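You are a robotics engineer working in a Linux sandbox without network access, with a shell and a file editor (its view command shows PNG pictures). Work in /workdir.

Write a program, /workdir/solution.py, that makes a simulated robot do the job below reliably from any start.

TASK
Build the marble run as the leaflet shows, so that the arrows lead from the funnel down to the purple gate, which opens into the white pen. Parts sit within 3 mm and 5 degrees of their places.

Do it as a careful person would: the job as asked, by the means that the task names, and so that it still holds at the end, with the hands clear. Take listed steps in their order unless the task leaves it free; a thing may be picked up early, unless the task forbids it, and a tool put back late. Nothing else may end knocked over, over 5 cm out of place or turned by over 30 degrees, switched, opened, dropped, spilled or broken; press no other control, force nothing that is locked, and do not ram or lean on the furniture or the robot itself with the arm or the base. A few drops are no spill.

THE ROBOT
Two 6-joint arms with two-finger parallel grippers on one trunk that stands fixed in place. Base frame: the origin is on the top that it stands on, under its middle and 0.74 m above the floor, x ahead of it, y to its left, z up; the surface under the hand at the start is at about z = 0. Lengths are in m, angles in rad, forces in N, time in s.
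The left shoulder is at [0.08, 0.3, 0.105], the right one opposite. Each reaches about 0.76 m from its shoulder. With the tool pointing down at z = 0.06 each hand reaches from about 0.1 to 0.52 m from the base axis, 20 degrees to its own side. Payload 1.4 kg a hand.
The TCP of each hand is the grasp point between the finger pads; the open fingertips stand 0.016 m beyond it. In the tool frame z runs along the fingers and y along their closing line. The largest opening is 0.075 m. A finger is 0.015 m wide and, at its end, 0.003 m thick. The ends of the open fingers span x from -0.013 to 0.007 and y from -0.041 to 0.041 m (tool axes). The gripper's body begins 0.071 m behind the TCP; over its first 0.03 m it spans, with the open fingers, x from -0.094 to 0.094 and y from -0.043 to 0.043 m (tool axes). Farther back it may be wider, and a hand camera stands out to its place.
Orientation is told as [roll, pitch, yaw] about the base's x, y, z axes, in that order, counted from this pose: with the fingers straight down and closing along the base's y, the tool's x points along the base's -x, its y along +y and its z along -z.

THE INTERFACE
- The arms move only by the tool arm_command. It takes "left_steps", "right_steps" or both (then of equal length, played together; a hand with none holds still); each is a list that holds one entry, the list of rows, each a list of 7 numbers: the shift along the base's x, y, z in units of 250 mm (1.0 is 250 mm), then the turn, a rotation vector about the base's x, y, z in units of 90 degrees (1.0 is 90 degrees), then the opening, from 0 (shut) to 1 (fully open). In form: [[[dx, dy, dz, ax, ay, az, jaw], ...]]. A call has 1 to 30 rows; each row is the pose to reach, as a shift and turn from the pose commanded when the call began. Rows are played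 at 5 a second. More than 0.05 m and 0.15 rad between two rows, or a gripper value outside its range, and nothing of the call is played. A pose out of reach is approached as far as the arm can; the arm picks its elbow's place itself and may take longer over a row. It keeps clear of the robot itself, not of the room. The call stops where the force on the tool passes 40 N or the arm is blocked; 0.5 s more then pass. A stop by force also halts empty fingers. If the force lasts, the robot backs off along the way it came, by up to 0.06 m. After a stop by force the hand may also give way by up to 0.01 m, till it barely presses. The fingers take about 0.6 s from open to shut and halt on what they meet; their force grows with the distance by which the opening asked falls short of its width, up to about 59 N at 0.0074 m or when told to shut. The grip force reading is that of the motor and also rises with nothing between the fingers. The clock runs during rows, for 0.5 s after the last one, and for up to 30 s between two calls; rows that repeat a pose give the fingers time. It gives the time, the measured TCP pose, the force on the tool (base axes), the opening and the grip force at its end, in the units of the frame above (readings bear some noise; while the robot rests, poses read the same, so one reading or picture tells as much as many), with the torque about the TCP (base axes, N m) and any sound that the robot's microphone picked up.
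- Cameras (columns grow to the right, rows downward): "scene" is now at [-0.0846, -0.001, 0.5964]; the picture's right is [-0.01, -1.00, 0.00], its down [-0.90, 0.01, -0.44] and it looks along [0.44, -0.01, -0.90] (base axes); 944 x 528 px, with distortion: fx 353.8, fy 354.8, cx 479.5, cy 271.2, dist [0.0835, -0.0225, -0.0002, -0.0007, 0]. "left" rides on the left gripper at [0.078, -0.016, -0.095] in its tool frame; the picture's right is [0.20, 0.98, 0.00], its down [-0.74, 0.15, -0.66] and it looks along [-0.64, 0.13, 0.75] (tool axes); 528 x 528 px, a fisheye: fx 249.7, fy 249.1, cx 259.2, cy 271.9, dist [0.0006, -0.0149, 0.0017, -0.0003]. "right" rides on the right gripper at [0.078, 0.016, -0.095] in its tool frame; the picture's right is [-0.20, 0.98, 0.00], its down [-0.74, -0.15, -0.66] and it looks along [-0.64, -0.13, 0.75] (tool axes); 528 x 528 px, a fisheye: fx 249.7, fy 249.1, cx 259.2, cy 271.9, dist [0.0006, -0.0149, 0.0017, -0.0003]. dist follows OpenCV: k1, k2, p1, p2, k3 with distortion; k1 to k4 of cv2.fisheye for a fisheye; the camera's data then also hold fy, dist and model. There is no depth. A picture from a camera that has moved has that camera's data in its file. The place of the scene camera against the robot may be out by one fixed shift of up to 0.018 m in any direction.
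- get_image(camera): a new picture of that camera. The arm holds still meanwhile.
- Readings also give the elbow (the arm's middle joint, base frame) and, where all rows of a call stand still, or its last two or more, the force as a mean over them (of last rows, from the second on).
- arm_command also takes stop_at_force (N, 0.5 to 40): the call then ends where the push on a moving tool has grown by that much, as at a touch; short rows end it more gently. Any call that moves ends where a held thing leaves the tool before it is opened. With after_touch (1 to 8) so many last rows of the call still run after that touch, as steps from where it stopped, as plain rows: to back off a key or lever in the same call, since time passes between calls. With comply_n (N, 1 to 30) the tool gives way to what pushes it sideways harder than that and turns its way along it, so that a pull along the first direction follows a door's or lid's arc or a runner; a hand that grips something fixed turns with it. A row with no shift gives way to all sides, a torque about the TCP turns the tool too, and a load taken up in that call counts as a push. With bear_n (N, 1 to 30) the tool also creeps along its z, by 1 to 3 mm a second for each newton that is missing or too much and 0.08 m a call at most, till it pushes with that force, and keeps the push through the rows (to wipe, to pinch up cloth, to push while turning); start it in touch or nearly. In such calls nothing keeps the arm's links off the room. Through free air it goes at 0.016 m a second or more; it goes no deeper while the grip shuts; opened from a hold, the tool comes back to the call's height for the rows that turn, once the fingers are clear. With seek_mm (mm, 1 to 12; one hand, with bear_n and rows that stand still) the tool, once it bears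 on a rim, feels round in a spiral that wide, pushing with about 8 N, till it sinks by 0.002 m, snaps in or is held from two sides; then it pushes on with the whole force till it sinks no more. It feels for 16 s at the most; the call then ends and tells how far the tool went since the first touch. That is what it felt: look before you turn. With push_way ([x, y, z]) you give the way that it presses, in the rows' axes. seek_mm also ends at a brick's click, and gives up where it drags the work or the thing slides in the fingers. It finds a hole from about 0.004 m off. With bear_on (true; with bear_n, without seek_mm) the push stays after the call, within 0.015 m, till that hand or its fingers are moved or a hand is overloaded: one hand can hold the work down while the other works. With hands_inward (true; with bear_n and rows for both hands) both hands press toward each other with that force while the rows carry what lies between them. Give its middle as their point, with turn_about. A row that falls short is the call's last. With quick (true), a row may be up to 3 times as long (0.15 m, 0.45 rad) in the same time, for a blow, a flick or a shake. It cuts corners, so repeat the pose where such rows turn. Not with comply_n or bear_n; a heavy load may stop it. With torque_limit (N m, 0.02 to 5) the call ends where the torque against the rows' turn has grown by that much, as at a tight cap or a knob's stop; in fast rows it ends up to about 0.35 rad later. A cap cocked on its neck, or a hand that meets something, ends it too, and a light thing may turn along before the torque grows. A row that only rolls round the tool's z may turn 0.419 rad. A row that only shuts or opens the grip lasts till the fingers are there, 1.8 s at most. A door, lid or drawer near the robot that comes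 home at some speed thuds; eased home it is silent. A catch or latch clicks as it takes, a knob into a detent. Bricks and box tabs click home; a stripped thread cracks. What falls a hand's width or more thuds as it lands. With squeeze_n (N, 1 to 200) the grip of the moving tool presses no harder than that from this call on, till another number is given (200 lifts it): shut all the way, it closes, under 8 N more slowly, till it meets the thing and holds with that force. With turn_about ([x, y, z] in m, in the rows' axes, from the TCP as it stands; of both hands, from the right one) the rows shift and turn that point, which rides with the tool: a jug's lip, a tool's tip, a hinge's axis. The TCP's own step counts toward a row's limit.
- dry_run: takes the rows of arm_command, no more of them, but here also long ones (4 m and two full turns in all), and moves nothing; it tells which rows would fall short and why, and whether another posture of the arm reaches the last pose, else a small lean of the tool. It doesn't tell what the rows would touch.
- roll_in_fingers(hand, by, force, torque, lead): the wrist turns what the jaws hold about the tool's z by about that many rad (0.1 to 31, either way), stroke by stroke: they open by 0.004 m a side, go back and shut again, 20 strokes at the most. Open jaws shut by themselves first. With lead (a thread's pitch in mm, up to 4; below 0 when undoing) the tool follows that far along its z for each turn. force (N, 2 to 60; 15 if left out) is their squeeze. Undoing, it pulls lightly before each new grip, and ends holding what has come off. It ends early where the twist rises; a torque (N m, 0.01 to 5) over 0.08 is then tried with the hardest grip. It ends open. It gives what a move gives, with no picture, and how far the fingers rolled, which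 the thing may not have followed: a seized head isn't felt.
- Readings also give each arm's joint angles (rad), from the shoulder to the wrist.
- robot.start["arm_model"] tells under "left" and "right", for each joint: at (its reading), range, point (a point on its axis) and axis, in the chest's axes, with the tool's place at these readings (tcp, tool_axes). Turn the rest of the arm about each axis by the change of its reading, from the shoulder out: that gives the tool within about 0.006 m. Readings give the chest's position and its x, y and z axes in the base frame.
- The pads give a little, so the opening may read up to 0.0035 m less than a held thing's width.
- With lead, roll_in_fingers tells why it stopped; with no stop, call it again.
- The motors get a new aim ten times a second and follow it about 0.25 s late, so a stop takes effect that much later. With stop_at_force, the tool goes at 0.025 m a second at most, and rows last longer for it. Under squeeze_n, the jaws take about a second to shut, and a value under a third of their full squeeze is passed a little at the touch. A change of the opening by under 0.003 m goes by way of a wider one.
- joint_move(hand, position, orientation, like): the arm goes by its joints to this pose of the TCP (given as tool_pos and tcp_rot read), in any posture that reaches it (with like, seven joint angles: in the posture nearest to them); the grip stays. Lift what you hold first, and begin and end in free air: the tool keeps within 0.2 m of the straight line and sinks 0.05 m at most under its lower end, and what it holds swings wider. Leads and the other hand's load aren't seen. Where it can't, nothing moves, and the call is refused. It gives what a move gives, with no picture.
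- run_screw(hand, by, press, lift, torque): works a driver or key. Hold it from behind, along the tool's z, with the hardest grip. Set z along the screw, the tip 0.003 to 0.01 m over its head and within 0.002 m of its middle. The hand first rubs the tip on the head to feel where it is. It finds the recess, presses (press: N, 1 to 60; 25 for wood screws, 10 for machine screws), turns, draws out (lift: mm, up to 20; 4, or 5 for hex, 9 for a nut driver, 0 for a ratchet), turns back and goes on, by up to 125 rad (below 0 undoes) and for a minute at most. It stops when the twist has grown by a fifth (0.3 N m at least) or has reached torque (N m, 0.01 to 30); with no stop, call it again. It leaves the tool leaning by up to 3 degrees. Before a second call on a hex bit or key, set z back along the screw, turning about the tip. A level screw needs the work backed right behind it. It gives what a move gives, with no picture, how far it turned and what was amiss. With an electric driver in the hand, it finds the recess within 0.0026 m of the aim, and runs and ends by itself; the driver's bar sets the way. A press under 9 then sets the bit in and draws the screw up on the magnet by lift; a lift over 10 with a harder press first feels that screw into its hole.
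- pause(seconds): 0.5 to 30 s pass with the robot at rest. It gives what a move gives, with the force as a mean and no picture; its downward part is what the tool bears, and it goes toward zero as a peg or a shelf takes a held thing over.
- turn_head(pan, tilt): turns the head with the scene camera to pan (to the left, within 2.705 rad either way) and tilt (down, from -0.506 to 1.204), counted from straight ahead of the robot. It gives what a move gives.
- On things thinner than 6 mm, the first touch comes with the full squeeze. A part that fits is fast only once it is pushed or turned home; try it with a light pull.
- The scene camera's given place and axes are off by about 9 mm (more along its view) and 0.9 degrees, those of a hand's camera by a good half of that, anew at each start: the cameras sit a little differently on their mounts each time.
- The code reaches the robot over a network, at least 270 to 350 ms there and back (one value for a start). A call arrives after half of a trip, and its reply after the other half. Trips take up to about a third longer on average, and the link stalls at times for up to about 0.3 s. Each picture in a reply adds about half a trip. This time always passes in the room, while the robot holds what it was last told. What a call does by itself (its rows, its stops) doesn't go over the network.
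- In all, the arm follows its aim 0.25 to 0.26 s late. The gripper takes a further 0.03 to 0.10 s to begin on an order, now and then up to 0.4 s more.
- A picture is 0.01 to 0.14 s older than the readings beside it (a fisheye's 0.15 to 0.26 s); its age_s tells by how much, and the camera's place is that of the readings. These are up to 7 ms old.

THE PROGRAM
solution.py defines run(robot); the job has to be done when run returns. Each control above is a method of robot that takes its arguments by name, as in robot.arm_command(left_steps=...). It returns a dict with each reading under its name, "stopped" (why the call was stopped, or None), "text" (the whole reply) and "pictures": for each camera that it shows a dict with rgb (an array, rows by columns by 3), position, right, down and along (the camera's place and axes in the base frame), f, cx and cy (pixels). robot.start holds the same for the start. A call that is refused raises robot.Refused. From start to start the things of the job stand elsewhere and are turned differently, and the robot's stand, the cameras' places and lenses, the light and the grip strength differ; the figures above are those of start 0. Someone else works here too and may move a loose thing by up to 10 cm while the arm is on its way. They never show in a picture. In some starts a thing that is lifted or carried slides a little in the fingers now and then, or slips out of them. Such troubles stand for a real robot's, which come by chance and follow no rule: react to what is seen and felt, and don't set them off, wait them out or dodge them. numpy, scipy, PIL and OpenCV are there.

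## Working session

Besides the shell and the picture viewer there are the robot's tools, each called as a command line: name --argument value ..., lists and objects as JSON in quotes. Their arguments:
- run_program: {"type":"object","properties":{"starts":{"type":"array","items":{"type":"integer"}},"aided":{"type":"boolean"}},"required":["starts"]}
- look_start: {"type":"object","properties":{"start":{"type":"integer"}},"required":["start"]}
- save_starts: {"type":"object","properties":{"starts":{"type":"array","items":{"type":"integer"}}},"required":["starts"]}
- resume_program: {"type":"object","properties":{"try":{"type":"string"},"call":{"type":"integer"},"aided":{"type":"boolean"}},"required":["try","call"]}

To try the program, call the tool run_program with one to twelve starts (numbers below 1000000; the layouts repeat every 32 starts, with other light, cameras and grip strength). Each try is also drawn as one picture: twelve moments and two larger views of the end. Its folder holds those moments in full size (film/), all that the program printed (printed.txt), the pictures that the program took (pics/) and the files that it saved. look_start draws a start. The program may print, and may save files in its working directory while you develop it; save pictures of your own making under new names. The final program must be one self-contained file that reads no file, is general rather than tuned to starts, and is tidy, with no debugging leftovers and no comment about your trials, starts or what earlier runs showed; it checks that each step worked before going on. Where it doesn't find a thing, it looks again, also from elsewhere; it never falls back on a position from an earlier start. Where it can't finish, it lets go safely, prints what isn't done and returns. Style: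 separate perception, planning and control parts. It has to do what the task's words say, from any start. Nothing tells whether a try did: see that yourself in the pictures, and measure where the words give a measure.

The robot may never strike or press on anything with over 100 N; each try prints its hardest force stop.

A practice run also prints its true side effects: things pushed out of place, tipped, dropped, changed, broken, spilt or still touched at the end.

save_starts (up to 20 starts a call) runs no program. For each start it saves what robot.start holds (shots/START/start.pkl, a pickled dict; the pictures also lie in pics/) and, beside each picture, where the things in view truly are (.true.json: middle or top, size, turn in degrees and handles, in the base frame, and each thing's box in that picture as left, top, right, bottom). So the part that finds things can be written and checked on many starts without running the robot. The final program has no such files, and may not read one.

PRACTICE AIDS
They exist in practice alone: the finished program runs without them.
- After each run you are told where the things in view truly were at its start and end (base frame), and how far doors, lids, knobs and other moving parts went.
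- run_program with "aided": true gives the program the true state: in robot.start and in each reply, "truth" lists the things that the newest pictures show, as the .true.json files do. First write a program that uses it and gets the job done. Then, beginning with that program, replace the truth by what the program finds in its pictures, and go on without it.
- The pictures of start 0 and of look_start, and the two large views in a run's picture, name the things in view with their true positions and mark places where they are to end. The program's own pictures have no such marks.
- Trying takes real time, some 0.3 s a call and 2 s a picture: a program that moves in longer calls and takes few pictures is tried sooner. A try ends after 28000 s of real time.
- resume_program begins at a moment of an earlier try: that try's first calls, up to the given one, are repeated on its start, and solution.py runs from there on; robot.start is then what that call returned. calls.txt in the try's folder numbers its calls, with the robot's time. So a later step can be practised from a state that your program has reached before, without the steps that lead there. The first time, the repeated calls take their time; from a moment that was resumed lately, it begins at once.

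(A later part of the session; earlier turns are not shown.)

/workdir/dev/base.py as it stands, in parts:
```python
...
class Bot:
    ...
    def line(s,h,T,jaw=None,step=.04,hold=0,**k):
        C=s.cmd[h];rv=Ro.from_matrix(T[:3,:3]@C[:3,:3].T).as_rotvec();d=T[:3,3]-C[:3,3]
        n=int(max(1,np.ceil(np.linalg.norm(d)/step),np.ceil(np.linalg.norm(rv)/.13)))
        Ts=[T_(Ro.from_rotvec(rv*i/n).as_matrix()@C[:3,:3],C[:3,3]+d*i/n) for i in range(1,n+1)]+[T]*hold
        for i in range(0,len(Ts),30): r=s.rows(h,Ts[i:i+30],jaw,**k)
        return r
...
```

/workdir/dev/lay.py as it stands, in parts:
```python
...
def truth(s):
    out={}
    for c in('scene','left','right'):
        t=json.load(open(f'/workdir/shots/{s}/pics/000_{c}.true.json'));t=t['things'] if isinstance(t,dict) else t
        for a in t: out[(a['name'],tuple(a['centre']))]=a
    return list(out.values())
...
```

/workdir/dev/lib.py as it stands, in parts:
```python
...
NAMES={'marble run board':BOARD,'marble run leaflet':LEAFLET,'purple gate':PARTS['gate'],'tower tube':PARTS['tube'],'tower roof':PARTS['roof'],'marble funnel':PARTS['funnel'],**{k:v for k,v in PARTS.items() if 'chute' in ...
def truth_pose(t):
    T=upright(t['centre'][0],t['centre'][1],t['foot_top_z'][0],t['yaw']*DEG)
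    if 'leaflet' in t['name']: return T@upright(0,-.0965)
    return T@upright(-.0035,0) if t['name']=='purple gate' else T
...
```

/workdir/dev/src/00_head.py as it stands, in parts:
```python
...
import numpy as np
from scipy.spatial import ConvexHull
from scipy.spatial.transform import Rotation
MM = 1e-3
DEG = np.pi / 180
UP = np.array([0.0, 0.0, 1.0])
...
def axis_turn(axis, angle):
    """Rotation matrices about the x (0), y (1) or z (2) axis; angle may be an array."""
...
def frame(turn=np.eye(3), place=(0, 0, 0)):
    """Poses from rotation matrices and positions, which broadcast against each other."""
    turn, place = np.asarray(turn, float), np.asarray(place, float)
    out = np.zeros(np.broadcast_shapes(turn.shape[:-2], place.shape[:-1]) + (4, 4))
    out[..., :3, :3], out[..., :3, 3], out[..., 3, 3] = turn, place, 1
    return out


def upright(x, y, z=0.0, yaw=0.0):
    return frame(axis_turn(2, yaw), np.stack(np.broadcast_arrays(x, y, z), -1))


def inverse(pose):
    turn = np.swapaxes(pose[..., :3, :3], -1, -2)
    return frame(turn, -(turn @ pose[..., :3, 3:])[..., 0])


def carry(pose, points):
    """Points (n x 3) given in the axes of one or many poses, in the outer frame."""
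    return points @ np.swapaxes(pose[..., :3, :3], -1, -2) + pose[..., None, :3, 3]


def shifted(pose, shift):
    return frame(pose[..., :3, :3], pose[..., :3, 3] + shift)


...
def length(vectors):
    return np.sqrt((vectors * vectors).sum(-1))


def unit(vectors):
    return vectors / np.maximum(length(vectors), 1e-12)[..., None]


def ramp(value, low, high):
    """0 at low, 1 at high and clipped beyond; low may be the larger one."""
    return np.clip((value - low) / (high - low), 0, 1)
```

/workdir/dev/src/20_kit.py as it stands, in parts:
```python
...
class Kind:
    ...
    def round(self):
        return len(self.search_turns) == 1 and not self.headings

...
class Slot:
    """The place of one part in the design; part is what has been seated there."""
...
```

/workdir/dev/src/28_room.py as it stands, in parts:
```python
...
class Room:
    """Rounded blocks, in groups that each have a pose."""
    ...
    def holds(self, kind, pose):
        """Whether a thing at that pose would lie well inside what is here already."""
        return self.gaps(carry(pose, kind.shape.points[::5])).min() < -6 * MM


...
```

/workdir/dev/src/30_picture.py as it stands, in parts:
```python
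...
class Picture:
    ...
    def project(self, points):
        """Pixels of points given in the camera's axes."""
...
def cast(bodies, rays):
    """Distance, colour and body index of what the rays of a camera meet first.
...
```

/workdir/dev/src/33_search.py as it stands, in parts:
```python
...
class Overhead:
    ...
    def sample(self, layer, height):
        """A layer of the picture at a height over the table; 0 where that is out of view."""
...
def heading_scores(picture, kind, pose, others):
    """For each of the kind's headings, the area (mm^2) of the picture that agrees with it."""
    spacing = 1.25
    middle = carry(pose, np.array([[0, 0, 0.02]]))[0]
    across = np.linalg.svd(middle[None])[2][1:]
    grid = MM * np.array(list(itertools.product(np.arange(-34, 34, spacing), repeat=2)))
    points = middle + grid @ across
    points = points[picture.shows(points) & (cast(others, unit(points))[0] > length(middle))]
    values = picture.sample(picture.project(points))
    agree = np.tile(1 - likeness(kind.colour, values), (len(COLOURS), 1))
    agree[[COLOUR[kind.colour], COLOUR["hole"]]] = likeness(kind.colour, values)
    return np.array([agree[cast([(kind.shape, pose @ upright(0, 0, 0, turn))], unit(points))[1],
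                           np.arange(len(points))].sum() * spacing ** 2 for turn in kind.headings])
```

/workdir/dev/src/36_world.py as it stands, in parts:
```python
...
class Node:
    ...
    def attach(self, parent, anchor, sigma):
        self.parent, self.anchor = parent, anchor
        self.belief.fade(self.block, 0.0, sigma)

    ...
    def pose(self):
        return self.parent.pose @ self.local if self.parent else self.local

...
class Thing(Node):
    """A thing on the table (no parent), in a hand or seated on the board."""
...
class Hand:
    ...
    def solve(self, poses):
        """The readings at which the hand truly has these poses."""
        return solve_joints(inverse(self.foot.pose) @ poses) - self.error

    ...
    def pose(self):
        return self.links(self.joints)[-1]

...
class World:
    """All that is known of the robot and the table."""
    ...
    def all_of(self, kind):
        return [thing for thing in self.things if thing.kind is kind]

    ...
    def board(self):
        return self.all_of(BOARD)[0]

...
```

```bash
cd /workdir/dev; ls src; (python3 t_find.py $(seq 4 17) > /tmp/a.txt 2>&1 & python3 t_find.py $(seq 18 31) > /tmp/b.txt 2>&1; wait); cat /tmp/a.txt /tmp/b.txt
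```

```text
00_head.py
10_shape.py
20_kit.py
25_arm.py
28_room.py
30_picture.py
33_search.py
36_world.py
4 edges [-0.4   0.95] 13 [8. 2.] [5.  2.4]  leaf[30. 11.]1 weak:tube(0.43) 7.2
5 edges [-0.67  0.8 ] 12 [-4.  2.] [0.6 0.5]  7.7
6 edges [-0.78  0.54] 13 [5. 4.] [3.1 1.4]  leaf[15.  1.]-1 7.8
7 edges [-1.04  0.62] 12 [6. 0.] [2.4 1.1]  8.1
8 edges [-0.7   0.99] 13 [13. 12.] [1.7 2.5]  8.6
9 edges [-0.53  0.79] 13 [ -7. -12.] [3.5 4.3]  6.7
10 edges [-0.54  0.8 ] 13 [-5.  2.] [0.8 1.8]  7.4
11 edges [-1.1   0.39] 15 [ 3. -3.] [2.1 3.2]  yaw:yello -180(9) yaw:gate 82(0) 7.9
12 edges [-0.79  0.92] 13 [-4. -1.] [7.1 2.6]  leaf[2. 3.]5 yaw:yello -179(8) 9.4
13 edges [-0.66  0.7 ] 14 [ 1. 21.] [7.7 2.3]  weak:funne(0.48) 7.4
14 edges [-0.68  0.88] 12 [-1.  6.] [0.5 0.7]  yaw:yello -180(5) 7.6
15 edges [-0.55  0.84] 12 [-6. -4.] [2.4 1.2]  leaf[ 1. -8.]0 7.3
16 edges [-0.91  0.48] 12 [-0. -9.] [2.6 2.6]  leaf[ 16. -18.]2 7.2
17 edges [-0.82  0.7 ] 13 [ -4. -10.] [1.1 2. ]  leaf[10. -8.]1 yaw:gate 41(0) 8.3
18 edges [-0.56  0.83] 14 [19.  8.] [3.7 3.4]  leaf[44.  5.]-2 8.0
19 edges [-1.1   0.68] 12 [  7. -13.] [0.4 0.6]  yaw:gate 37(0) 9.1
20 edges [-0.56  1.1 ] 12 [-5. 19.] [0.6 1.8]  8.6
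21 edges [-0.58  0.74] 12 [13.  7.] [2.1 0.6]  yaw:yello 179(3) FALSE:roof[ 0.65 -0.29](0.44) weak:roof(0.44) 7.7
22 edges [-0.8   0.84] 12 [17.  6.] [6.3 3.6]  leaf[35.  7.]2 FALSE:funnel[ 0.49 -0.25](0.37) weak:funne(0.37) 7.6
23 edges [-0.78  0.54] 12 [-0.  6.] [2.4 0.8]  leaf[5. 6.]0 yaw:yello 180(3) yaw:gate -176(0) 7.3
24 edges [-0.72  0.84] 13 [12. -7.] [2.  2.3]  weak:tube(0.48) weak:roof(0.45) 8.0
25 edges [-0.9   0.54] 13 [ 4. -1.] [1.4 1.7]  leaf[20. -7.]1 weak:blue (0.44) 8.2
26 edges [-1.1   0.69] 13 [ 11. -23.] [0.6 1.4]  10.0
27 edges [-0.75  0.81] 12 [-7.  5.] [3.1 2. ]  leaf[-10.   4.]0 yaw:gate 150(0) 7.4
28 edges [-0.61  0.74] 11 [23.  2.] [2.4 1.4]  7.2
29 edges [-0.81  0.62] 12 [-1. -6.] [2.5 1.5]  leaf[13. -6.]0 FALSE:funnel[ 0.49 -0.26](0.37) weak:funne(0.37) 7.3
30 edges [-0.67  0.64] 14 [10. 12.] [2.7 0.8]  yaw:yello 179(0) 7.1
31 edges [-0.67  0.74] 13 [13. -4.] [2.3 1. ]  weak:yello(0.47) weak:tube(0.43) 8.1
```

```bash
cd /workdir/dev/src; python3 - <<'E'
s=open('33_search.py').read()
i=s.index("    values = picture.sample(picture.project(points))\n    agree")
s=s[:i]+'''    own = np.array([np.isin(cast([(kind.shape, pose @ upright(0, 0, 0, turn))], unit(points))[1],
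                            [COLOUR[kind.colour], COLOUR["hole"]]) for turn in kind.headings])
    if own.all(0).sum() < 50:
        return np.zeros(len(own))
    light = picture.sample(picture.project(points), picture.light)
    chroma = light - light.mean(1, keepdims=True)
    usual = np.median(chroma[own.all(0)], 0)
    return own @ (np.clip(chroma @ usual / (usual @ usual + 1e-9), 0, 1.2) - 0.5) * spacing ** 2


'''
open('33_search.py','w').write(s)
E
cat > 50_plan.py <<'E'
# ======================================================================================
# Planning
# ======================================================================================

TILTS = np.arange(-30, 61, 10) * DEG  # about the closing line; positive lowers the camera
PAD = 4 * MM                          # the middle of the pads lies this far beyond the TCP
BACK_OFF = frame(place=(0, 0, 60 * MM))
TABLE_LIFT = 55 * MM
TOWER_LIFT = 34 * MM


def grasp_pose(yaw, tilt, height, along=0.0):
    """A hand pose in a thing's axes, with the pads' middle on the thing's middle line."""
    return upright(along, 0, height, yaw) @ frame(axis_turn(1, -np.asarray(tilt))) @ frame(place=(0, 0, PAD))


def finger_balls(opening):
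    return np.concatenate([(FINGER_BALLS + [0, opening / 2, 0, 0]) * [1, side, 1, 1] for side in (1, -1)])


class Grasps:
    """The ways to hold a kind of part. Those in one row differ only by a turn that the part does not show."""

    def __init__(self, kind):
        if kind.round:
            rows = [(np.arange(24) * 15 * DEG, tilt, 0, 0) for tilt in TILTS]
        elif len(kind.sockets) == 2:
            rows = [([yaw], tilt, along * MM, abs(along) / 30) for yaw in (0, np.pi) for tilt in TILTS
                    for along in (0, -18, 18)]
        else:
            rows = [([yaw * DEG], tilt, 0, 0.7 * (abs(yaw) < 90)) for yaw in (-22, 0, 22, 158, 180, 202) for tilt in TILTS]
        self.poses = np.array([grasp_pose(np.array(yaws), tilt, kind.grip_height, along) for yaws, tilt, along, _ in rows])
        self.costs = np.array([cost + 1.5 * (tilt - 15 * DEG) ** 2 for _, tilt, _, cost in rows])


@dataclass
class Move:
    """One carry: a hand takes a thing with a grasp and sets it down at goal, in a slot or on the table."""
    hand: Hand
    thing: Thing
    grasp: np.ndarray
    goal: np.ndarray
    slot: Slot
    cost: float


class Planner:
    RELAY_COST = 3.0      # of setting a part down and taking it anew
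    PATH_MARGINS = (28 * MM, 16 * MM, 8 * MM)
    LEVERS = np.array([0.45, 0.45, 0.35, 0.25, 0.2, 0.12])  # travel of the hand per rad of each joint

    def __init__(self, world):
        self.world = world
        self.grasps = {kind: Grasps(kind) for kind in PARTS.values()}
        self.failures = []  # hand and pose of grasps that did not work

    def room(self, hand, but=None):
        """What a hand must keep clear of, with the other arm parked."""
        room = Room([(thing.kind.blocks, thing.pose) for thing in self.world.things
                     if thing is not but and not isinstance(thing.parent, Hand)])
        for block in ROBOT_BLOCKS:
            room.add([block])
        for other in self.world.hands.values():
            if other is not hand:
                room.add([(x, y, 0, 0, r, z - r, z + r) for x, y, z, r in self.balls(other, PARKED, FULL_OPENING) / MM])
        return room

    @staticmethod
    def balls(hand, joints, opening, load=None):
        """Balls (..., n, 4) that cover the arm, then the hand, its fingers and its load."""
        links = hand.links(joints)
        own = [HAND_BALLS, [np.r_[carry(hand.camera.local, CAMERA_BALL[None, :3])[0], CAMERA_BALL[3]]], finger_balls(opening)]
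        if load:
            skin = load.kind.shape.points
            own.append(np.pad(carry(load.local, skin[::len(skin) // 45]), ((0, 0), (0, 1))))
        own = np.concatenate(own)
        centres = np.concatenate([carry(links[..., joint, :, :], np.array([place])) for joint, place, _ in ARM_BALLS]
                                 + [carry(links[..., -1, :, :], own[:, :3])], -2)
        radii = np.r_[[radius for _, _, radius in ARM_BALLS], own[:, 3]]
        return np.concatenate([centres, np.broadcast_to(radii[:, None], centres.shape[:-1] + (1,))], -1)

    def clearance(self, hand, joints, opening, room, load=None, table_allowance=0.0):
        """The least gap to the room, the table, the walls at its sides and the upper arm."""
        balls = self.balls(hand, joints, opening, load)
        centres, radii = balls[..., :3], balls[..., 3]
        right, left = self.world.table_y
        gaps = np.minimum.reduce([room.gaps(centres, radii), centres[..., 1] - radii - right,
                                  left + 0.15 - centres[..., 1] - radii,
                                  centres[..., 2] - radii + table_allowance * (radii < 6 * MM)])
        shoulder, elbow = (hand.links(joints)[..., joint, None, :3, 3] for joint in (1, 2))
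        reach, way = centres[..., len(ARM_BALLS):, :] - shoulder, elbow - shoulder
        share = np.clip((reach * way).sum(-1) / (way * way).sum(-1), 0, 1)
        own = length(reach - share[..., None] * way) - radii[..., len(ARM_BALLS):] - UPPER_ARM_RADIUS
        return np.minimum(gaps.min(-1), own.min(-1))

    @staticmethod
    def posture_cost(joints):
        """Grows near the joints' limits, at full stretch and with a wrist bent aside; inf beyond."""
        margin = np.minimum(joints - JOINT_LOW, JOINT_HIGH - joints).min(-1)
        elbow, aside, roll = joints[..., 2], joints[..., 4], joints[..., 5]
        cost = 2.5 * ramp(margin, 0.25, 0.05) ** 2 + 3 * ramp(elbow, -0.6, -1.15) ** 2 + 0.8 * aside ** 2 + 0.08 * roll ** 2
        return np.where((margin > 0.05) & (elbow > -1.15) & (np.abs(aside) < 1.1), cost, np.inf)

    def rate(self, hand, kind, holds, lift, room):
        """The cost of each hand pose as a place to take or leave a part, with the ways in and out."""
        halfway = frame(place=BACK_OFF[:3, 3] / 2)
        joints = hand.solve(np.stack([holds, holds @ halfway, holds @ BACK_OFF, shifted(holds, lift * UP)]))
        costs = self.posture_cost(joints).max(0)
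        usable = np.isfinite(costs)
        if usable.any():
            gaps = self.clearance(hand, joints[:, usable], kind.opening, room, table_allowance=13 * MM).min(0)
            costs[usable] += np.where(gaps > 2 * MM, 5 * ramp(gaps, 18 * MM, 2 * MM) ** 2, np.inf)
        for failed_hand, failed in self.failures:
            alike = (length(holds[..., :3, 3] - failed[:3, 3]) < 12 * MM) & (
                np.abs(holds[..., :3, :3] - failed[:3, :3]).max((-1, -2)) < 0.3)
            costs += 2.0 * (alike & (failed_hand is hand))
        return costs

    def _station(self, kind, pose, lift, rooms):
        """For each hand and row of grasps, the least cost at a pose of the part, and its column."""
        grasps = self.grasps[kind]
        costs = np.array([self.rate(hand, kind, pose @ grasps.poses, lift, room) for hand, room in rooms.items()])
        return costs.min(-1) + grasps.costs / 2, costs.argmin(-1)

    def _free_spots(self, thing):
        """Poses on the table, clear of everything else, where a part may be set down in passing."""
        kind, (right, left) = thing.kind, self.world.table_y
        room = self.room(self.world.hands["left"], thing)
        turns = [0] if kind.round else np.arange(12) * 30 * DEG
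        x, y, turn = np.array(list(itertools.product(
            np.arange(0.12, 0.5, 0.04), np.arange(max(right + 0.12, -0.6), min(left - 0.12, 0.6), 0.04), turns))).T
        spots = upright(x, y, 0, turn)
        gaps = room.gaps(carry(spots, kind.shape.points[::len(kind.shape.points) // 40])).min(1)
        costs = 2 * ramp(gaps, 45 * MM, 15 * MM)
        order = np.argsort(costs + 2.5 * np.abs(y) + np.random.default_rng(0).uniform(0, 1, len(spots)))
        order = order[gaps[order] > 15 * MM][:60 if kind.round else 240]
        return spots[order], costs[order]

    def _plan_for(self, thing, slot, with_relay):
        kind, grasps = thing.kind, self.grasps[thing.kind].poses
        rooms = {hand: self.room(hand, thing) for hand in self.world.hands.values()}
        take, take_columns = self._station(kind, thing.pose, TABLE_LIFT, rooms)
        goals = [self.world.board.pose @ slot.on_board]
        stations = [self._station(kind, goals[0], TOWER_LIFT, rooms)]
        onward = stations[0][0][None]
        if with_relay:
            spots, spot_costs = self._free_spots(thing)
            goals += list(spots)
            stations += [self._station(kind, spot, TABLE_LIFT, rooms) for spot in spots]
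            at_spot = np.array([costs for costs, _ in stations[1:]]).reshape((-1,) + take.shape)
            for _ in range(2):
                remaining = (at_spot + onward.min(0)).min((1, 2)) + spot_costs + self.RELAY_COST
                onward = np.concatenate([onward[:1], at_spot + remaining[:, None, None]])
        total = take + onward
        goal, side, row = np.unravel_index(total.argmin(), total.shape)
        grasp = grasps[row, take_columns[side, row]]
        leave = goals[goal] @ grasps[row, stations[goal][1][side, row]]
        return Move(list(rooms)[side], thing, grasp, leave @ inverse(grasp), None if goal else slot, total.min())

    def next_move(self, slots):
        """The best carry toward filling one of the slots, or None."""
        pairs = [(thing, slot) for slot in slots for thing in self.world.all_of(slot.kind) if thing.parent is None]
        moves = [self._plan_for(thing, slot, False) for thing, slot in pairs]
        if min((move.cost for move in moves), default=0) > self.RELAY_COST + 2.5:
            moves += [self._plan_for(thing, slot, True) for thing, slot in pairs]
        return min((move for move in moves if np.isfinite(move.cost)), key=lambda move: move.cost, default=None)

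    def goal_for_held(self, hand, thing, goal, lift):
        """The goal, turned as suits best if the part is round, for the part as it now lies in the hand."""
        turns = np.arange(24) * 15 * DEG if thing.kind.round else np.zeros(1)
        goals = goal @ upright(0, 0, 0, turns)
        costs = self.rate(hand, thing.kind, goals @ inverse(thing.local), lift, self.room(hand, thing))
        costs += 0.3 * (turns != 0)
        return goals[costs.argmin()] if np.isfinite(costs.min()) else None

    def vantage(self, hand, point, distance, margin, earlier=()):
        """Joints from which the hand's camera sees a point, if possible from a new side; or None."""
        yaw, tilt, back = np.array(list(itertools.product(
            np.arange(24) * 15 * DEG, np.arange(-10, 61, 10) * DEG, distance * np.array([1, 1.4, 2, 3])))).T
        poses = frame(place=point) @ grasp_pose(yaw, tilt, 0.0) @ upright(-0.15 * back, 0, back)
        joints = hand.solve(poses)
        costs = self.posture_cost(joints) + back / distance + (tilt + 10 * DEG) ** 2
        usable = np.isfinite(costs)
        costs[usable] += np.where(self.clearance(hand, joints[usable], FULL_OPENING, self.room(hand)) > margin, 0, np.inf)
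        sides = unit((poses @ hand.camera.local)[:, :3, 3] - point)
        for eye in earlier:
            costs += 4 * ramp(length(sides - unit(eye - point)), 0.8, 0.0)
        return joints[costs.argmin()] if np.isfinite(costs.min()) else None

    def route(self, hand, goal, opening, load=None):
        """Rows of joints that lead the arm to goal clear of everything; or None."""
        room = self.room(hand, load)
        ends = np.array([hand.joints, goal])
        end_gaps, end_places = self.clearance(hand, ends, opening, room, load), hand.links(ends)[:, -1, :3, 3]

        def leg(start, end):
            joints = np.linspace(start, end, 2 + int(np.abs(end - start) @ self.LEVERS / 0.008))
            from_ends = length(hand.links(joints)[:, -1, None, :3, 3] - end_places)
            return joints, self.clearance(hand, joints, opening, room, load), (end_gaps + 0.15 * from_ends).min(1)

        nodes = self._waypoints(hand, ends)
        nodes = np.r_[ends, nodes[self.clearance(hand, nodes, opening, room, load) > np.minimum(end_gaps.min(), 0.02)]]
        legs = {}
        for margin in self.PATH_MARGINS:
            lengths = length((nodes[:, None] - nodes) * self.LEVERS) + 0.05
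            for _ in range(150):
                previous = dijkstra(lengths, indices=1, return_predecessors=True)[1]
                if previous[0] < 0:
                    break
                path = [0]
                while path[-1] != 1:
                    path.append(previous[path[-1]])
                for pair in zip(path, path[1:]):
                    if pair not in legs:
                        legs[pair] = leg(*nodes[list(pair)])
                    _, gaps, at_hand = legs[pair]
                    if (gaps < np.minimum(margin, at_hand) - 3 * MM).any():
                        lengths[pair] = lengths[pair[::-1]] = 0
                        break
                else:
                    return np.concatenate([self._paced(hand, *legs[pair][:2]) for pair in zip(path, path[1:])])
        return None

    def _waypoints(self, hand, ends):
        """Postures above the two ends, between them and scattered about."""
        poses = hand.links(ends)[:, -1]
        raised = [hand.solve(shifted(poses, height * UP)) for height in (0.04, 0.09, 0.16)]
        raised += [hand.solve(poses @ frame(place=(0, 0, back))) for back in (0.05, 0.11)]
        raised += [ends + share * (PARKED - ends) * [0, 1, 1, 1, 1, 0] for share in (0.15, 0.3, 0.55, 1.0)]
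        random = np.random.default_rng(0)
        between = ends[0] + random.uniform(0, 1, (50, 1)) * (ends[1] - ends[0])
        between += random.uniform(0, 0.7, (50, 1)) * (PARKED - between) * [0, 1, 1, 1, 1, 0] + random.normal(0, 0.15, (50, 6))
        nodes = np.concatenate(raised + [np.mean(raised, 1), between, [PARKED]])
        return nodes[np.minimum(nodes - JOINT_LOW, JOINT_HIGH - nodes).min(1) > 0.03]

    def _paced(self, hand, joints, gaps):
        """Thins a leg out to rows: short ones near things and at its ends, where the lagging arm cuts corners."""
        poses = hand.links(joints)[:, -1]
        travel = length(np.diff(carry(poses, MM * np.array([[0, 0, 0], [-90, 0, 90], [90, 0, 90]])), axis=0)).max(1)
        turn = Rotation.from_matrix(poses[1:, :3, :3] @ np.swapaxes(poses[:-1, :3, :3], 1, 2)).magnitude()
        done = np.cumsum(travel)
        stride = np.minimum.reduce([0.010 + 0.6 * np.maximum(gaps[1:], 0), 0.016 + 0.7 * np.minimum(done, done[-1] - done)])
        time = np.r_[0, np.cumsum(np.maximum(travel / np.minimum(stride, 0.044), turn / 0.13) + 1e-9)]
        shares = np.interp(np.linspace(0, time[-1], 2 + int(time[-1]))[1:], time, np.linspace(0, 1, len(joints)))
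        return joints[0] + shares[:, None] * (joints[-1] - joints[0])


E
sed -i 's/^from scipy.spatial import ConvexHull/from scipy.sparse.csgraph import dijkstra\nfrom scipy.spatial import ConvexHull/' 00_head.py
cd ..; cat > t_plan.py <<'E'
from lib import *
RIGHT={0:-.62,1:-.4,2:-.68,3:-.84,4:-.4,5:-.68,6:-.78,7:-.72,8:-.7,9:-.5,10:-.54,11:-.97,12:-.79,13:-.62,14:-.68,15:-.55,16:-.91,17:-.82,18:-.56,19:-.8,20:-.39,21:-.58,22:-.8,23:-.78,24:-.72,25:-.9,26:-.9,27:-.75,28:-.61,29:-.81,30:-.67,31:-.62}
for s in map(int,sys.argv[1:]):
    st=pickle.load(open(f'/workdir/shots/{s}/start.pkl','rb'));w=World(st);w.table_y=(RIGHT[s],RIGHT[s]+1.33);t0=time.time()
    w.things=[Thing(w.belief,NAMES[t['name']],truth_pose(t)) for t in truth(s) if t['name'] in NAMES]
    if not w.all_of(LEAFLET): w.things.append(Thing(w.belief,LEAFLET,upright(.525,RIGHT[s]+.67,0,-np.pi/2)))
    p=Planner(w);log=[];rows=0
    for h in w.hands.values(): h.joints=PARKED.copy()
    for k,step in enumerate(DESIGN):
        slots=[Slot(PARTS[n],k,pegs) for n,pegs in step]
        while slots:
            m=p.next_move(slots)
            if m is None:
                log.append('FAIL:'+str(slots[0]));sl=slots.pop(0);c=[t for t in w.all_of(sl.kind) if t.parent is None]
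                if c: c[0].attach(w.board,sl.on_board,np.zeros(6))
                continue
            h,t=m.hand,m.thing;hold=t.pose@m.grasp;tilt=np.arctan2(m.grasp[2,0],m.grasp[2,2])/DEG
            r=p.route(h,h.solve(hold@BACK_OFF),t.kind.opening);bad='!a' if r is None else '';rows+=len(r) if r is not None else 0
            h.joints=h.solve(shifted(hold,TABLE_LIFT*UP));t.attach(h,inverse(m.grasp),np.zeros(6));leave=m.goal@m.grasp
            r=p.route(h,h.solve(shifted(leave,(TOWER_LIFT if m.slot else TABLE_LIFT)*UP)),t.kind.grip_width,t);bad+='!b' if r is None else '';rows+=len(r) if r is not None else 0
            h.joints=h.solve(leave@BACK_OFF)
            if m.slot: t.attach(w.board,m.slot.on_board,np.zeros(6));slots.remove(m.slot)
            else: t.attach(None,m.goal,np.zeros(6))
            log.append(f"{t.kind.name[:2]}{h.name[0].upper()}{tilt:.0f}{'' if m.slot else '>'}{'' if m.cost<4 else '(%.0f)'%m.cost}{bad}")
            if len(log)>40: slots=[]
    print(s,' '.join(log),rows,round(time.time()-t0),flush=True)
E
timeout 500 python3 t_plan.py 0 1
```

```text
0 tuR20 tuL20 gaL20> gaR20 tuL20 blR-20 tuL20 grL40(5) tuR30 yeR10> yeR40 tuL40 reL30 roL40 fuR50 roR0> roL40 545 11
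1 gaL0 tuL10 tuL10 tuL20 blL10 tuL20 FAIL:green chute on A-B in storey 3 tuL30 yeL20(5) tuR10> tuL30 reL10> reL30 roL40 roL40 fuL40 541 12
```

```bash
cd /workdir/dev; wc -l src/*.py *.py; cat src/00_head.py src/10_shape.py src/20_kit.py
```

```text
   107 src/00_head.py
   103 src/10_shape.py
   156 src/20_kit.py
    81 src/25_arm.py
    46 src/28_room.py
   214 src/30_picture.py
   120 src/33_search.py
   295 src/36_world.py
   247 src/50_plan.py
    10 an1.py
    34 an2.py
    19 an3.py
    20 an4.py
    45 an5.py
     7 an6.py
    26 an7.py
    18 an8.py
    15 an9.py
    72 base.py
    66 calib.py
    47 calib2.py
    36 col.py
    22 crops.py
     8 fing.py
    48 fing2.py
    21 kin0.py
    26 lay.py
     9 leaf.py
    11 leaf2.py
    17 lib.py
     5 mont.py
    23 rect.py
    20 rect2.py
    15 sheet.py
    13 survey.py
    21 t_find.py
    26 t_plan.py
    15 tri.py
    13 walls.py
    11 z2.py
    14 zoom.py
  2122 total
"""Builds the marble run of the leaflet with two soft arms and three cameras.

The file has five parts: geometry and models (the kit, the arms), perception (fits those models
to pictures), planning (grasps, hand-overs, paths), control (arm motion) and the job itself.
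Lengths are in m and angles in rad; poses are 4 x 4 matrices in the base frame.
"""
import itertools
from dataclasses import dataclass, field

import cv2
import numpy as np
from scipy.sparse.csgraph import dijkstra
from scipy.spatial import ConvexHull
from scipy.spatial.transform import Rotation

MM = 1e-3
DEG = np.pi / 180
UP = np.array([0.0, 0.0, 1.0])
HANDS = ("left", "right")
SIDE = {"left": 1.0, "right": -1.0}


# ======================================================================================
# Geometry
# ======================================================================================

def axis_turn(axis, angle):
    """Rotation matrices about the x (0), y (1) or z (2) axis; angle may be an array."""
    angle = np.asarray(angle, float)
    i, j = (axis + 1) % 3, (axis + 2) % 3
    out = np.zeros(angle.shape + (3, 3))
    out[..., axis, axis] = 1
    out[..., i, i] = out[..., j, j] = np.cos(angle)
    out[..., j, i] = np.sin(angle)
    out[..., i, j] = -out[..., j, i]
    return out


def frame(turn=np.eye(3), place=(0, 0, 0)):
    """Poses from rotation matrices and positions, which broadcast against each other."""
    turn, place = np.asarray(turn, float), np.asarray(place, float)
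    out = np.zeros(np.broadcast_shapes(turn.shape[:-2], place.shape[:-1]) + (4, 4))
    out[..., :3, :3], out[..., :3, 3], out[..., 3, 3] = turn, place, 1
    return out


def upright(x, y, z=0.0, yaw=0.0):
    return frame(axis_turn(2, yaw), np.stack(np.broadcast_arrays(x, y, z), -1))


def inverse(pose):
    turn = np.swapaxes(pose[..., :3, :3], -1, -2)
    return frame(turn, -(turn @ pose[..., :3, 3:])[..., 0])


def carry(pose, points):
    """Points (n x 3) given in the axes of one or many poses, in the outer frame."""
    return points @ np.swapaxes(pose[..., :3, :3], -1, -2) + pose[..., None, :3, 3]


def shifted(pose, shift):
    return frame(pose[..., :3, :3], pose[..., :3, 3] + shift)


def twist_pose(twist):
    """The pose of a shift and a rotation vector, given as six numbers."""
    return frame(Rotation.from_rotvec(twist[3:]).as_matrix(), twist[:3])


def pose_twist(pose):
    return np.r_[pose[:3, 3], Rotation.from_matrix(pose[:3, :3]).as_rotvec()]


def pose_step(start, end):
    """Shift and rotation vector, in base axes, that lead from one pose to another."""
    return np.r_[end[:3, 3] - start[:3, 3], Rotation.from_matrix(end[:3, :3] @ start[:3, :3].T).as_rotvec()]


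def stepped(pose, step):
    return frame(Rotation.from_rotvec(step[3:]).as_matrix() @ pose[:3, :3], pose[:3, 3] + step[:3])


def yaw_of(pose):
    return np.arctan2(pose[..., 1, 0], pose[..., 0, 0])


def lean_of(pose):
    return np.arccos(np.clip(pose[..., 2, 2], -1, 1))


def wrap(angle):
    return (angle + np.pi) % (2 * np.pi) - np.pi


def length(vectors):
    return np.sqrt((vectors * vectors).sum(-1))


def unit(vectors):
    return vectors / np.maximum(length(vectors), 1e-12)[..., None]


def ramp(value, low, high):
    """0 at low, 1 at high and clipped beyond; low may be the larger one."""
    return np.clip((value - low) / (high - low), 0, 1)


# ======================================================================================
# Models: shapes
# ======================================================================================

COLOURS = ("none", "red", "orange", "brown", "tan", "yellow", "green", "blue", "purple",
           "white", "cream", "black", "hole")
COLOUR = {name: index for index, name in enumerate(COLOURS)}
EDGE_SPACING = 1.5 * MM


class Shape:
    """A union of upright truncated cones and convex hulls, each of one colour.

    cones: (colour, x, y, z0, z1, r0, r1); hulls: (colour, corners).
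    """

    def __init__(self, cones=(), hulls=()):
        self.cones = np.array([cone[1:] for cone in cones], float).reshape(-1, 6)
        self.colours = np.array([COLOUR[solid[0]] for solid in (*cones, *hulls)])
        rings = sorted({(x, y, z, r) for x, y, z0, z1, r0, r1 in self.cones for z, r in ((z0, r0), (z1, r1))})
        edges = [self._ring(*ring) for ring in rings]
        self.planes = []
        for _, corners in hulls:
            planes, creases = self._hull(np.array(corners, float))
            self.planes.append(planes)
            edges += [self._line(*crease) for crease in creases]
        self.points, self.tangents = (np.concatenate(column) for column in zip(*edges))
        self.middle = (self.points.min(0) + self.points.max(0)) / 2
        self.reach = length(self.points - self.middle).max() + MM

    @staticmethod
    def _ring(x, y, z, radius):
        angle = np.linspace(0, 2 * np.pi, max(6, int(2 * np.pi * radius / EDGE_SPACING)), endpoint=False)
        cos, sin, zero = np.cos(angle), np.sin(angle), 0 * angle
        return np.c_[x + radius * cos, y + radius * sin, z + zero], np.c_[-sin, cos, zero]

    @staticmethod
    def _line(start, end):
        count = max(1, int(length(end - start) / EDGE_SPACING))
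        along = (np.arange(count)[:, None] + 0.5) / count
        return start + along * (end - start), np.tile(unit(end - start), (count, 1))

    @staticmethod
    def _hull(corners):
        hull = ConvexHull(corners)
        creases = [corners[np.delete(face, k)] for i, face in enumerate(hull.simplices)
                   for k, j in enumerate(hull.neighbors[i])
                   if i < j and hull.equations[i, :3] @ hull.equations[j, :3] < 0.9999]
        return np.unique(hull.equations.round(8), axis=0), creases

    def edges(self, eye):
        """Points and tangents of all edges, with the cones' flanks as seen from eye."""
        edges = [(self.points, self.tangents)]
        for x, y, z0, z1, r0, r1 in self.cones:
            cos = (r0 + (r1 - r0) * (eye[2] - z0) / (z1 - z0)) / max(np.hypot(eye[0] - x, eye[1] - y), 1e-6)
            if abs(cos) < 1 and z1 - z0 > MM:
                for angle in np.arctan2(eye[1] - y, eye[0] - x) + np.arccos(cos) * np.array([-1, 1]):
                    out = np.array([np.cos(angle), np.sin(angle), 0])
                    edges.append(self._line(np.array([x, y, z0]) + r0 * out, np.array([x, y, z1]) + r1 * out))
        return (np.concatenate(column) for column in zip(*edges))

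    def cast(self, eye, rays):
        """Distance to, and colour of, what unit rays from eye meet first (inf if nothing)."""
        with np.errstate(divide="ignore", invalid="ignore"):
            hits = np.column_stack([self._cast_cones(eye, rays)]
                                   + [self._cast_hull(planes, eye, rays) for planes in self.planes])
        return hits.min(1), self.colours[hits.argmin(1)]

    def _cast_cones(self, eye, rays):
        x, y, z0, z1, r0, r1 = self.cones.T
        ex, ey, (dx, dy, dz) = eye[0] - x, eye[1] - y, rays.T[:, :, None]
        slope = (r1 - r0) / (z1 - z0)
        radius = r0 + slope * (eye[2] - z0)
        a = dx * dx + dy * dy - (slope * dz) ** 2
        b = ex * dx + ey * dy - radius * slope * dz
        root = np.sqrt(b * b - a * (ex * ex + ey * ey - radius * radius))
        first = np.full(a.shape, np.inf)
        for t in ((-b - root) / a, (-b + root) / a):
            z = eye[2] + t * dz
            first = np.where((t > 0) & (t < first) & (z >= z0) & (z <= z1), t, first)
        for z, r in ((z0, r0), (z1, r1)):
            t = (z - eye[2]) / dz
            first = np.where((t > 0) & (t < first) & ((ex + t * dx) ** 2 + (ey + t * dy) ** 2 <= r * r), t, first)
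        return first

    @staticmethod
    def _cast_hull(planes, eye, rays):
        rate = rays @ planes[:, :3].T + 1e-12
        t = -(planes[:, :3] @ eye + planes[:, 3]) / rate
        enter, leave = np.where(rate < 0, t, -np.inf).max(1), np.where(rate > 0, t, np.inf).min(1)
        return np.where((enter < leave) & (enter > 0), enter, np.inf)


def box(colour, xs, ys, zs):
    return colour, np.array(list(itertools.product(xs, ys, zs))) * MM


def lathe(colour, profile, x=0.0, y=0.0):
    """Cones of a turned body; profile lists (height, radius) upward, in mm."""
    return [(colour, *(MM * np.array([x, y, z0, z1, r0, r1])))
            for (z0, r0), (z1, r1) in zip(profile, profile[1:]) if z1 > z0]


# ======================================================================================
# Models: the kit and the leaflet's design (sizes in mm)
# ======================================================================================

STOREY = 37 * MM
SPIGOT = 12 * MM
BOARD_TOP = 20 * MM
PEGS = {"A": (-77.5, 58.45), "B": (57.5, 58.45), "C": (-10.0, -58.45)}
LEAFLET_LEAN = 27 * DEG

# The leaflet's steps, one storey each. A chute's arrow runs from its first peg to its second;
# the gate's spout points along the board's x, into the pen.
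DESIGN = (
    (("gate", "C"), ("tube", "A"), ("tube", "B")),
    (("blue chute", "BC"), ("tube", "A")),
    (("green chute", "AB"), ("tube", "C")),
    (("yellow chute", "CA"), ("tube", "B")),
    (("red chute", "BC"), ("tube", "A")),
    (("roof", "A"), ("roof", "C"), ("funnel", "B")),
)


@dataclass(eq=False)
class Kind:
    """A sort of thing, with its origin in the middle of its foot."""
    name: str
    shape: Shape
    blocks: list           # room taken: x, y, half length, half width, corner radius, z0, z1
    probes: dict           # colour: points that show it from any side
    search_turns: np.ndarray = field(default_factory=lambda: np.zeros(1))
    headings: tuple = ()   # turns that only a detail (arrow, spout) tells apart
    sockets: tuple = (0,)  # their places along x
    grip_width: float = 44 * MM
    grip_height: float = 24 * MM

    @property
    def colour(self):
        return COLOURS[self.shape.colours[0]]

    @property
    def round(self):
        return len(self.search_turns) == 1 and not self.headings

    @property
    def opening(self):
        return min(self.grip_width + 30 * MM, FULL_OPENING)


def circle(radius, z, x=0.0, y=0.0):
    return [(x + radius * np.cos(angle), y + radius * np.sin(angle), z) for angle in np.arange(8) * np.pi / 4]


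def tube_cones(colour, x=0.0):
    return (lathe(colour, [(0, 21.9), (37, 21.9), (37, 16.4), (46.7, 16.4), (48.8, 14.8)], x)
            + lathe("hole", [(48.7, 11.4), (48.82, 11.4)], x))


def tube_blocks(x=0.0):
    return [(x, 0, 0, 0, 22, 0, 37), (x, 0, 0, 0, 16.5, 37, 49)]


def tube_probes(x=0.0):
    return circle(18, 3, x) + circle(18, 35, x)


def arrow(colour, place):
    """Two thin hulls; place maps (along, across, lift) to the chute's axes."""
    shaft, head = [(-22, -2.7), (-22, 2.7), (4, -2.7), (4, 2.7)], [(4, -7), (4, 7), (22, 0)]
    return [(colour, MM * np.array([place(u, v, lift) for u, v in corners for lift in (0, 0.1)]))
            for corners in (shaft, head)]


def chute(colour):
    ink = "black" if colour == "yellow" else "white"
    hulls = [box(colour, (-52, 52), ys, zs)
             for ys, zs in (((-13.9, -10), (6, 28.6)), ((10, 13.9), (6, 28.6)), ((-10, 10), (6.1, 18)))]
    hulls += arrow(ink, lambda u, v, lift: (u, v, 18 + lift))
    hulls += arrow(ink, lambda u, v, lift: (u, 13.9 + lift, 16.7 + v))
    hulls += arrow(ink, lambda u, v, lift: (u, -13.9 - lift, 16.7 + v))
    channel = [(x, y, 26) for x in (-35, -12, 12, 35) for y in (-11, 11)]
    return Kind(colour + " chute", Shape(tube_cones(colour, -67.5) + tube_cones(colour, 67.5), hulls),
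                tube_blocks(-67.5) + tube_blocks(67.5) + [(0, 0, 50, 14, 0, 6, 29)],
                {colour: tube_probes(-67.5) + tube_probes(67.5) + channel},
                np.arange(36) * 5 * DEG, (0, np.pi), (-67.5 * MM, 67.5 * MM), 28 * MM, 18 * MM)


def gate():
    spout = [(x, y, z) for y in (-8.4, 8.4) for x, z in ((29, 12.5), (29, 14.5), (18, 14), (18, 17))]
    return Kind("gate", Shape(tube_cones("purple"), [("purple", MM * np.array(spout))]),
                tube_blocks() + [(24, 0, 5, 8.5, 0, 12, 17)], {"purple": tube_probes()},
                headings=tuple(np.arange(36) * 10 * DEG), grip_height=27 * MM)


def board():
    cones = [cone for x in (-95, 95) for y in (-77, 77) for cone in lathe("brown", [(0, 20), (18, 20), (20, 18.5)], x, y)]
    cones += [cone for x, y in PEGS.values() for cone in lathe("tan", [(20, 16), (30, 16), (32, 15.4)], x, y)]
    hulls = [("brown", np.r_[box("", (-x, x), (-y, y), (0, 18))[1], box("", (-u, u), (-v, v), (20,))[1]])
             for x, y, u, v in ((115, 77, 113.5, 77), (95, 97, 95, 95.5))]
    hulls += [box("white", xs, ys, (20, 29.6)) for xs, ys in (
        ((16, 101), (-89.9, -86.4)), ((16, 101), (-30.8, -27.3)), ((16, 19.5), (-89.9, -27.3)), ((97.5, 101), (-89.9, -27.3)))]
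    rim = ([(x, y, 20) for x in np.linspace(-90, 90, 6) for y in (-92, 88)]
           + [(x, y, 20) for x in (-108, 108) for y in np.linspace(-70, 70, 5)])
    return Kind("board", Shape(cones, hulls),
                [(0, 0, 95, 77, 20, 0, 20), (58.5, -58.5, 42.5, 31.5, 0, 20, 30)]
                + [(x, y, 0, 0, 16.5, 20, 32) for x, y in PEGS.values()],
                {"brown": rim, "tan": [point for x, y in PEGS.values() for point in circle(10, 32, x, y)]},
                np.arange(90) * 4 * DEG)


def leaflet():
    """The sheet faces its own -y; it is known by the brown boards drawn on it."""
    def on_sheet(u, v):
        return u, v * np.sin(LEAFLET_LEAN), v * np.cos(LEAFLET_LEAN)

    corners = [on_sheet(u, v) for u in (-210, 210) for v in (0, 303)] + [(u, 190, 0) for u in (-210, 210)]
    drawn = [(-186, 188), (-150, 203), (-132, 200), (-108, 176), (-52, 185), (-30, 170), (30, 180), (52, 167),
             (104, 175), (132, 165), (188, 172), (-188, 30), (-130, 38), (-106, 30), (-52, 38), (-18, 32),
             (58, 50), (94, 30), (94, 60), (140, 80), (186, 70), (186, 108), (120, 28)]
    steps = [(0, on_sheet(0, v)[1] + 20, 210, 20, 0, 0, on_sheet(0, v + 38)[2]) for v in range(0, 300, 38)]
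    return Kind("leaflet", Shape([], [("white", MM * np.array(corners))]), steps,
                {"brown": [on_sheet(*point) for point in drawn]}, np.arange(-130, -49, 2) * DEG)


FULL_OPENING = 75 * MM
BOARD, LEAFLET = board(), leaflet()
PARTS = {kind.name: kind for kind in (
    *map(chute, ("red", "green", "blue", "yellow")),
    gate(),
    Kind("tube", Shape(tube_cones("tan")), tube_blocks(), {"tan": tube_probes()}),
    Kind("roof", Shape(lathe("orange", [(0, 21.9), (16.5, 21.9), (40.5, 4.3)])),
         [(0, 0, 0, 0, 22, 0, 22), (0, 0, 0, 0, 14, 22, 42)],
         {"orange": circle(18, 3) + circle(18, 15) + circle(3, 35)}, grip_height=15 * MM),
    Kind("funnel", Shape(lathe("cream", [(0, 21.9), (19.5, 21.9), (31.8, 29.3), (42, 29.3)])
                         + lathe("hole", [(41.9, 25.8), (42.02, 25.8)])),
         [(0, 0, 0, 0, 22, 0, 20), (0, 0, 0, 0, 29.5, 20, 42)], {}, grip_width=59 * MM, grip_height=35 * MM),
)}


@dataclass(eq=False)
class Slot:
    """The place of one part in the design; part is what has been seated there."""
    kind: Kind
    storey: int
    pegs: str
    part: object = None

    @property
    def on_board(self):
        ends = MM * np.array([PEGS[peg] for peg in self.pegs])
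        run = ends[-1] - ends[0]
        return upright(*ends.mean(0), BOARD_TOP + self.storey * STOREY, np.arctan2(run[1], run[0]))

    def __str__(self):
        return f"{self.kind.name} on {'-'.join(self.pegs)} in storey {self.storey + 1}"
```

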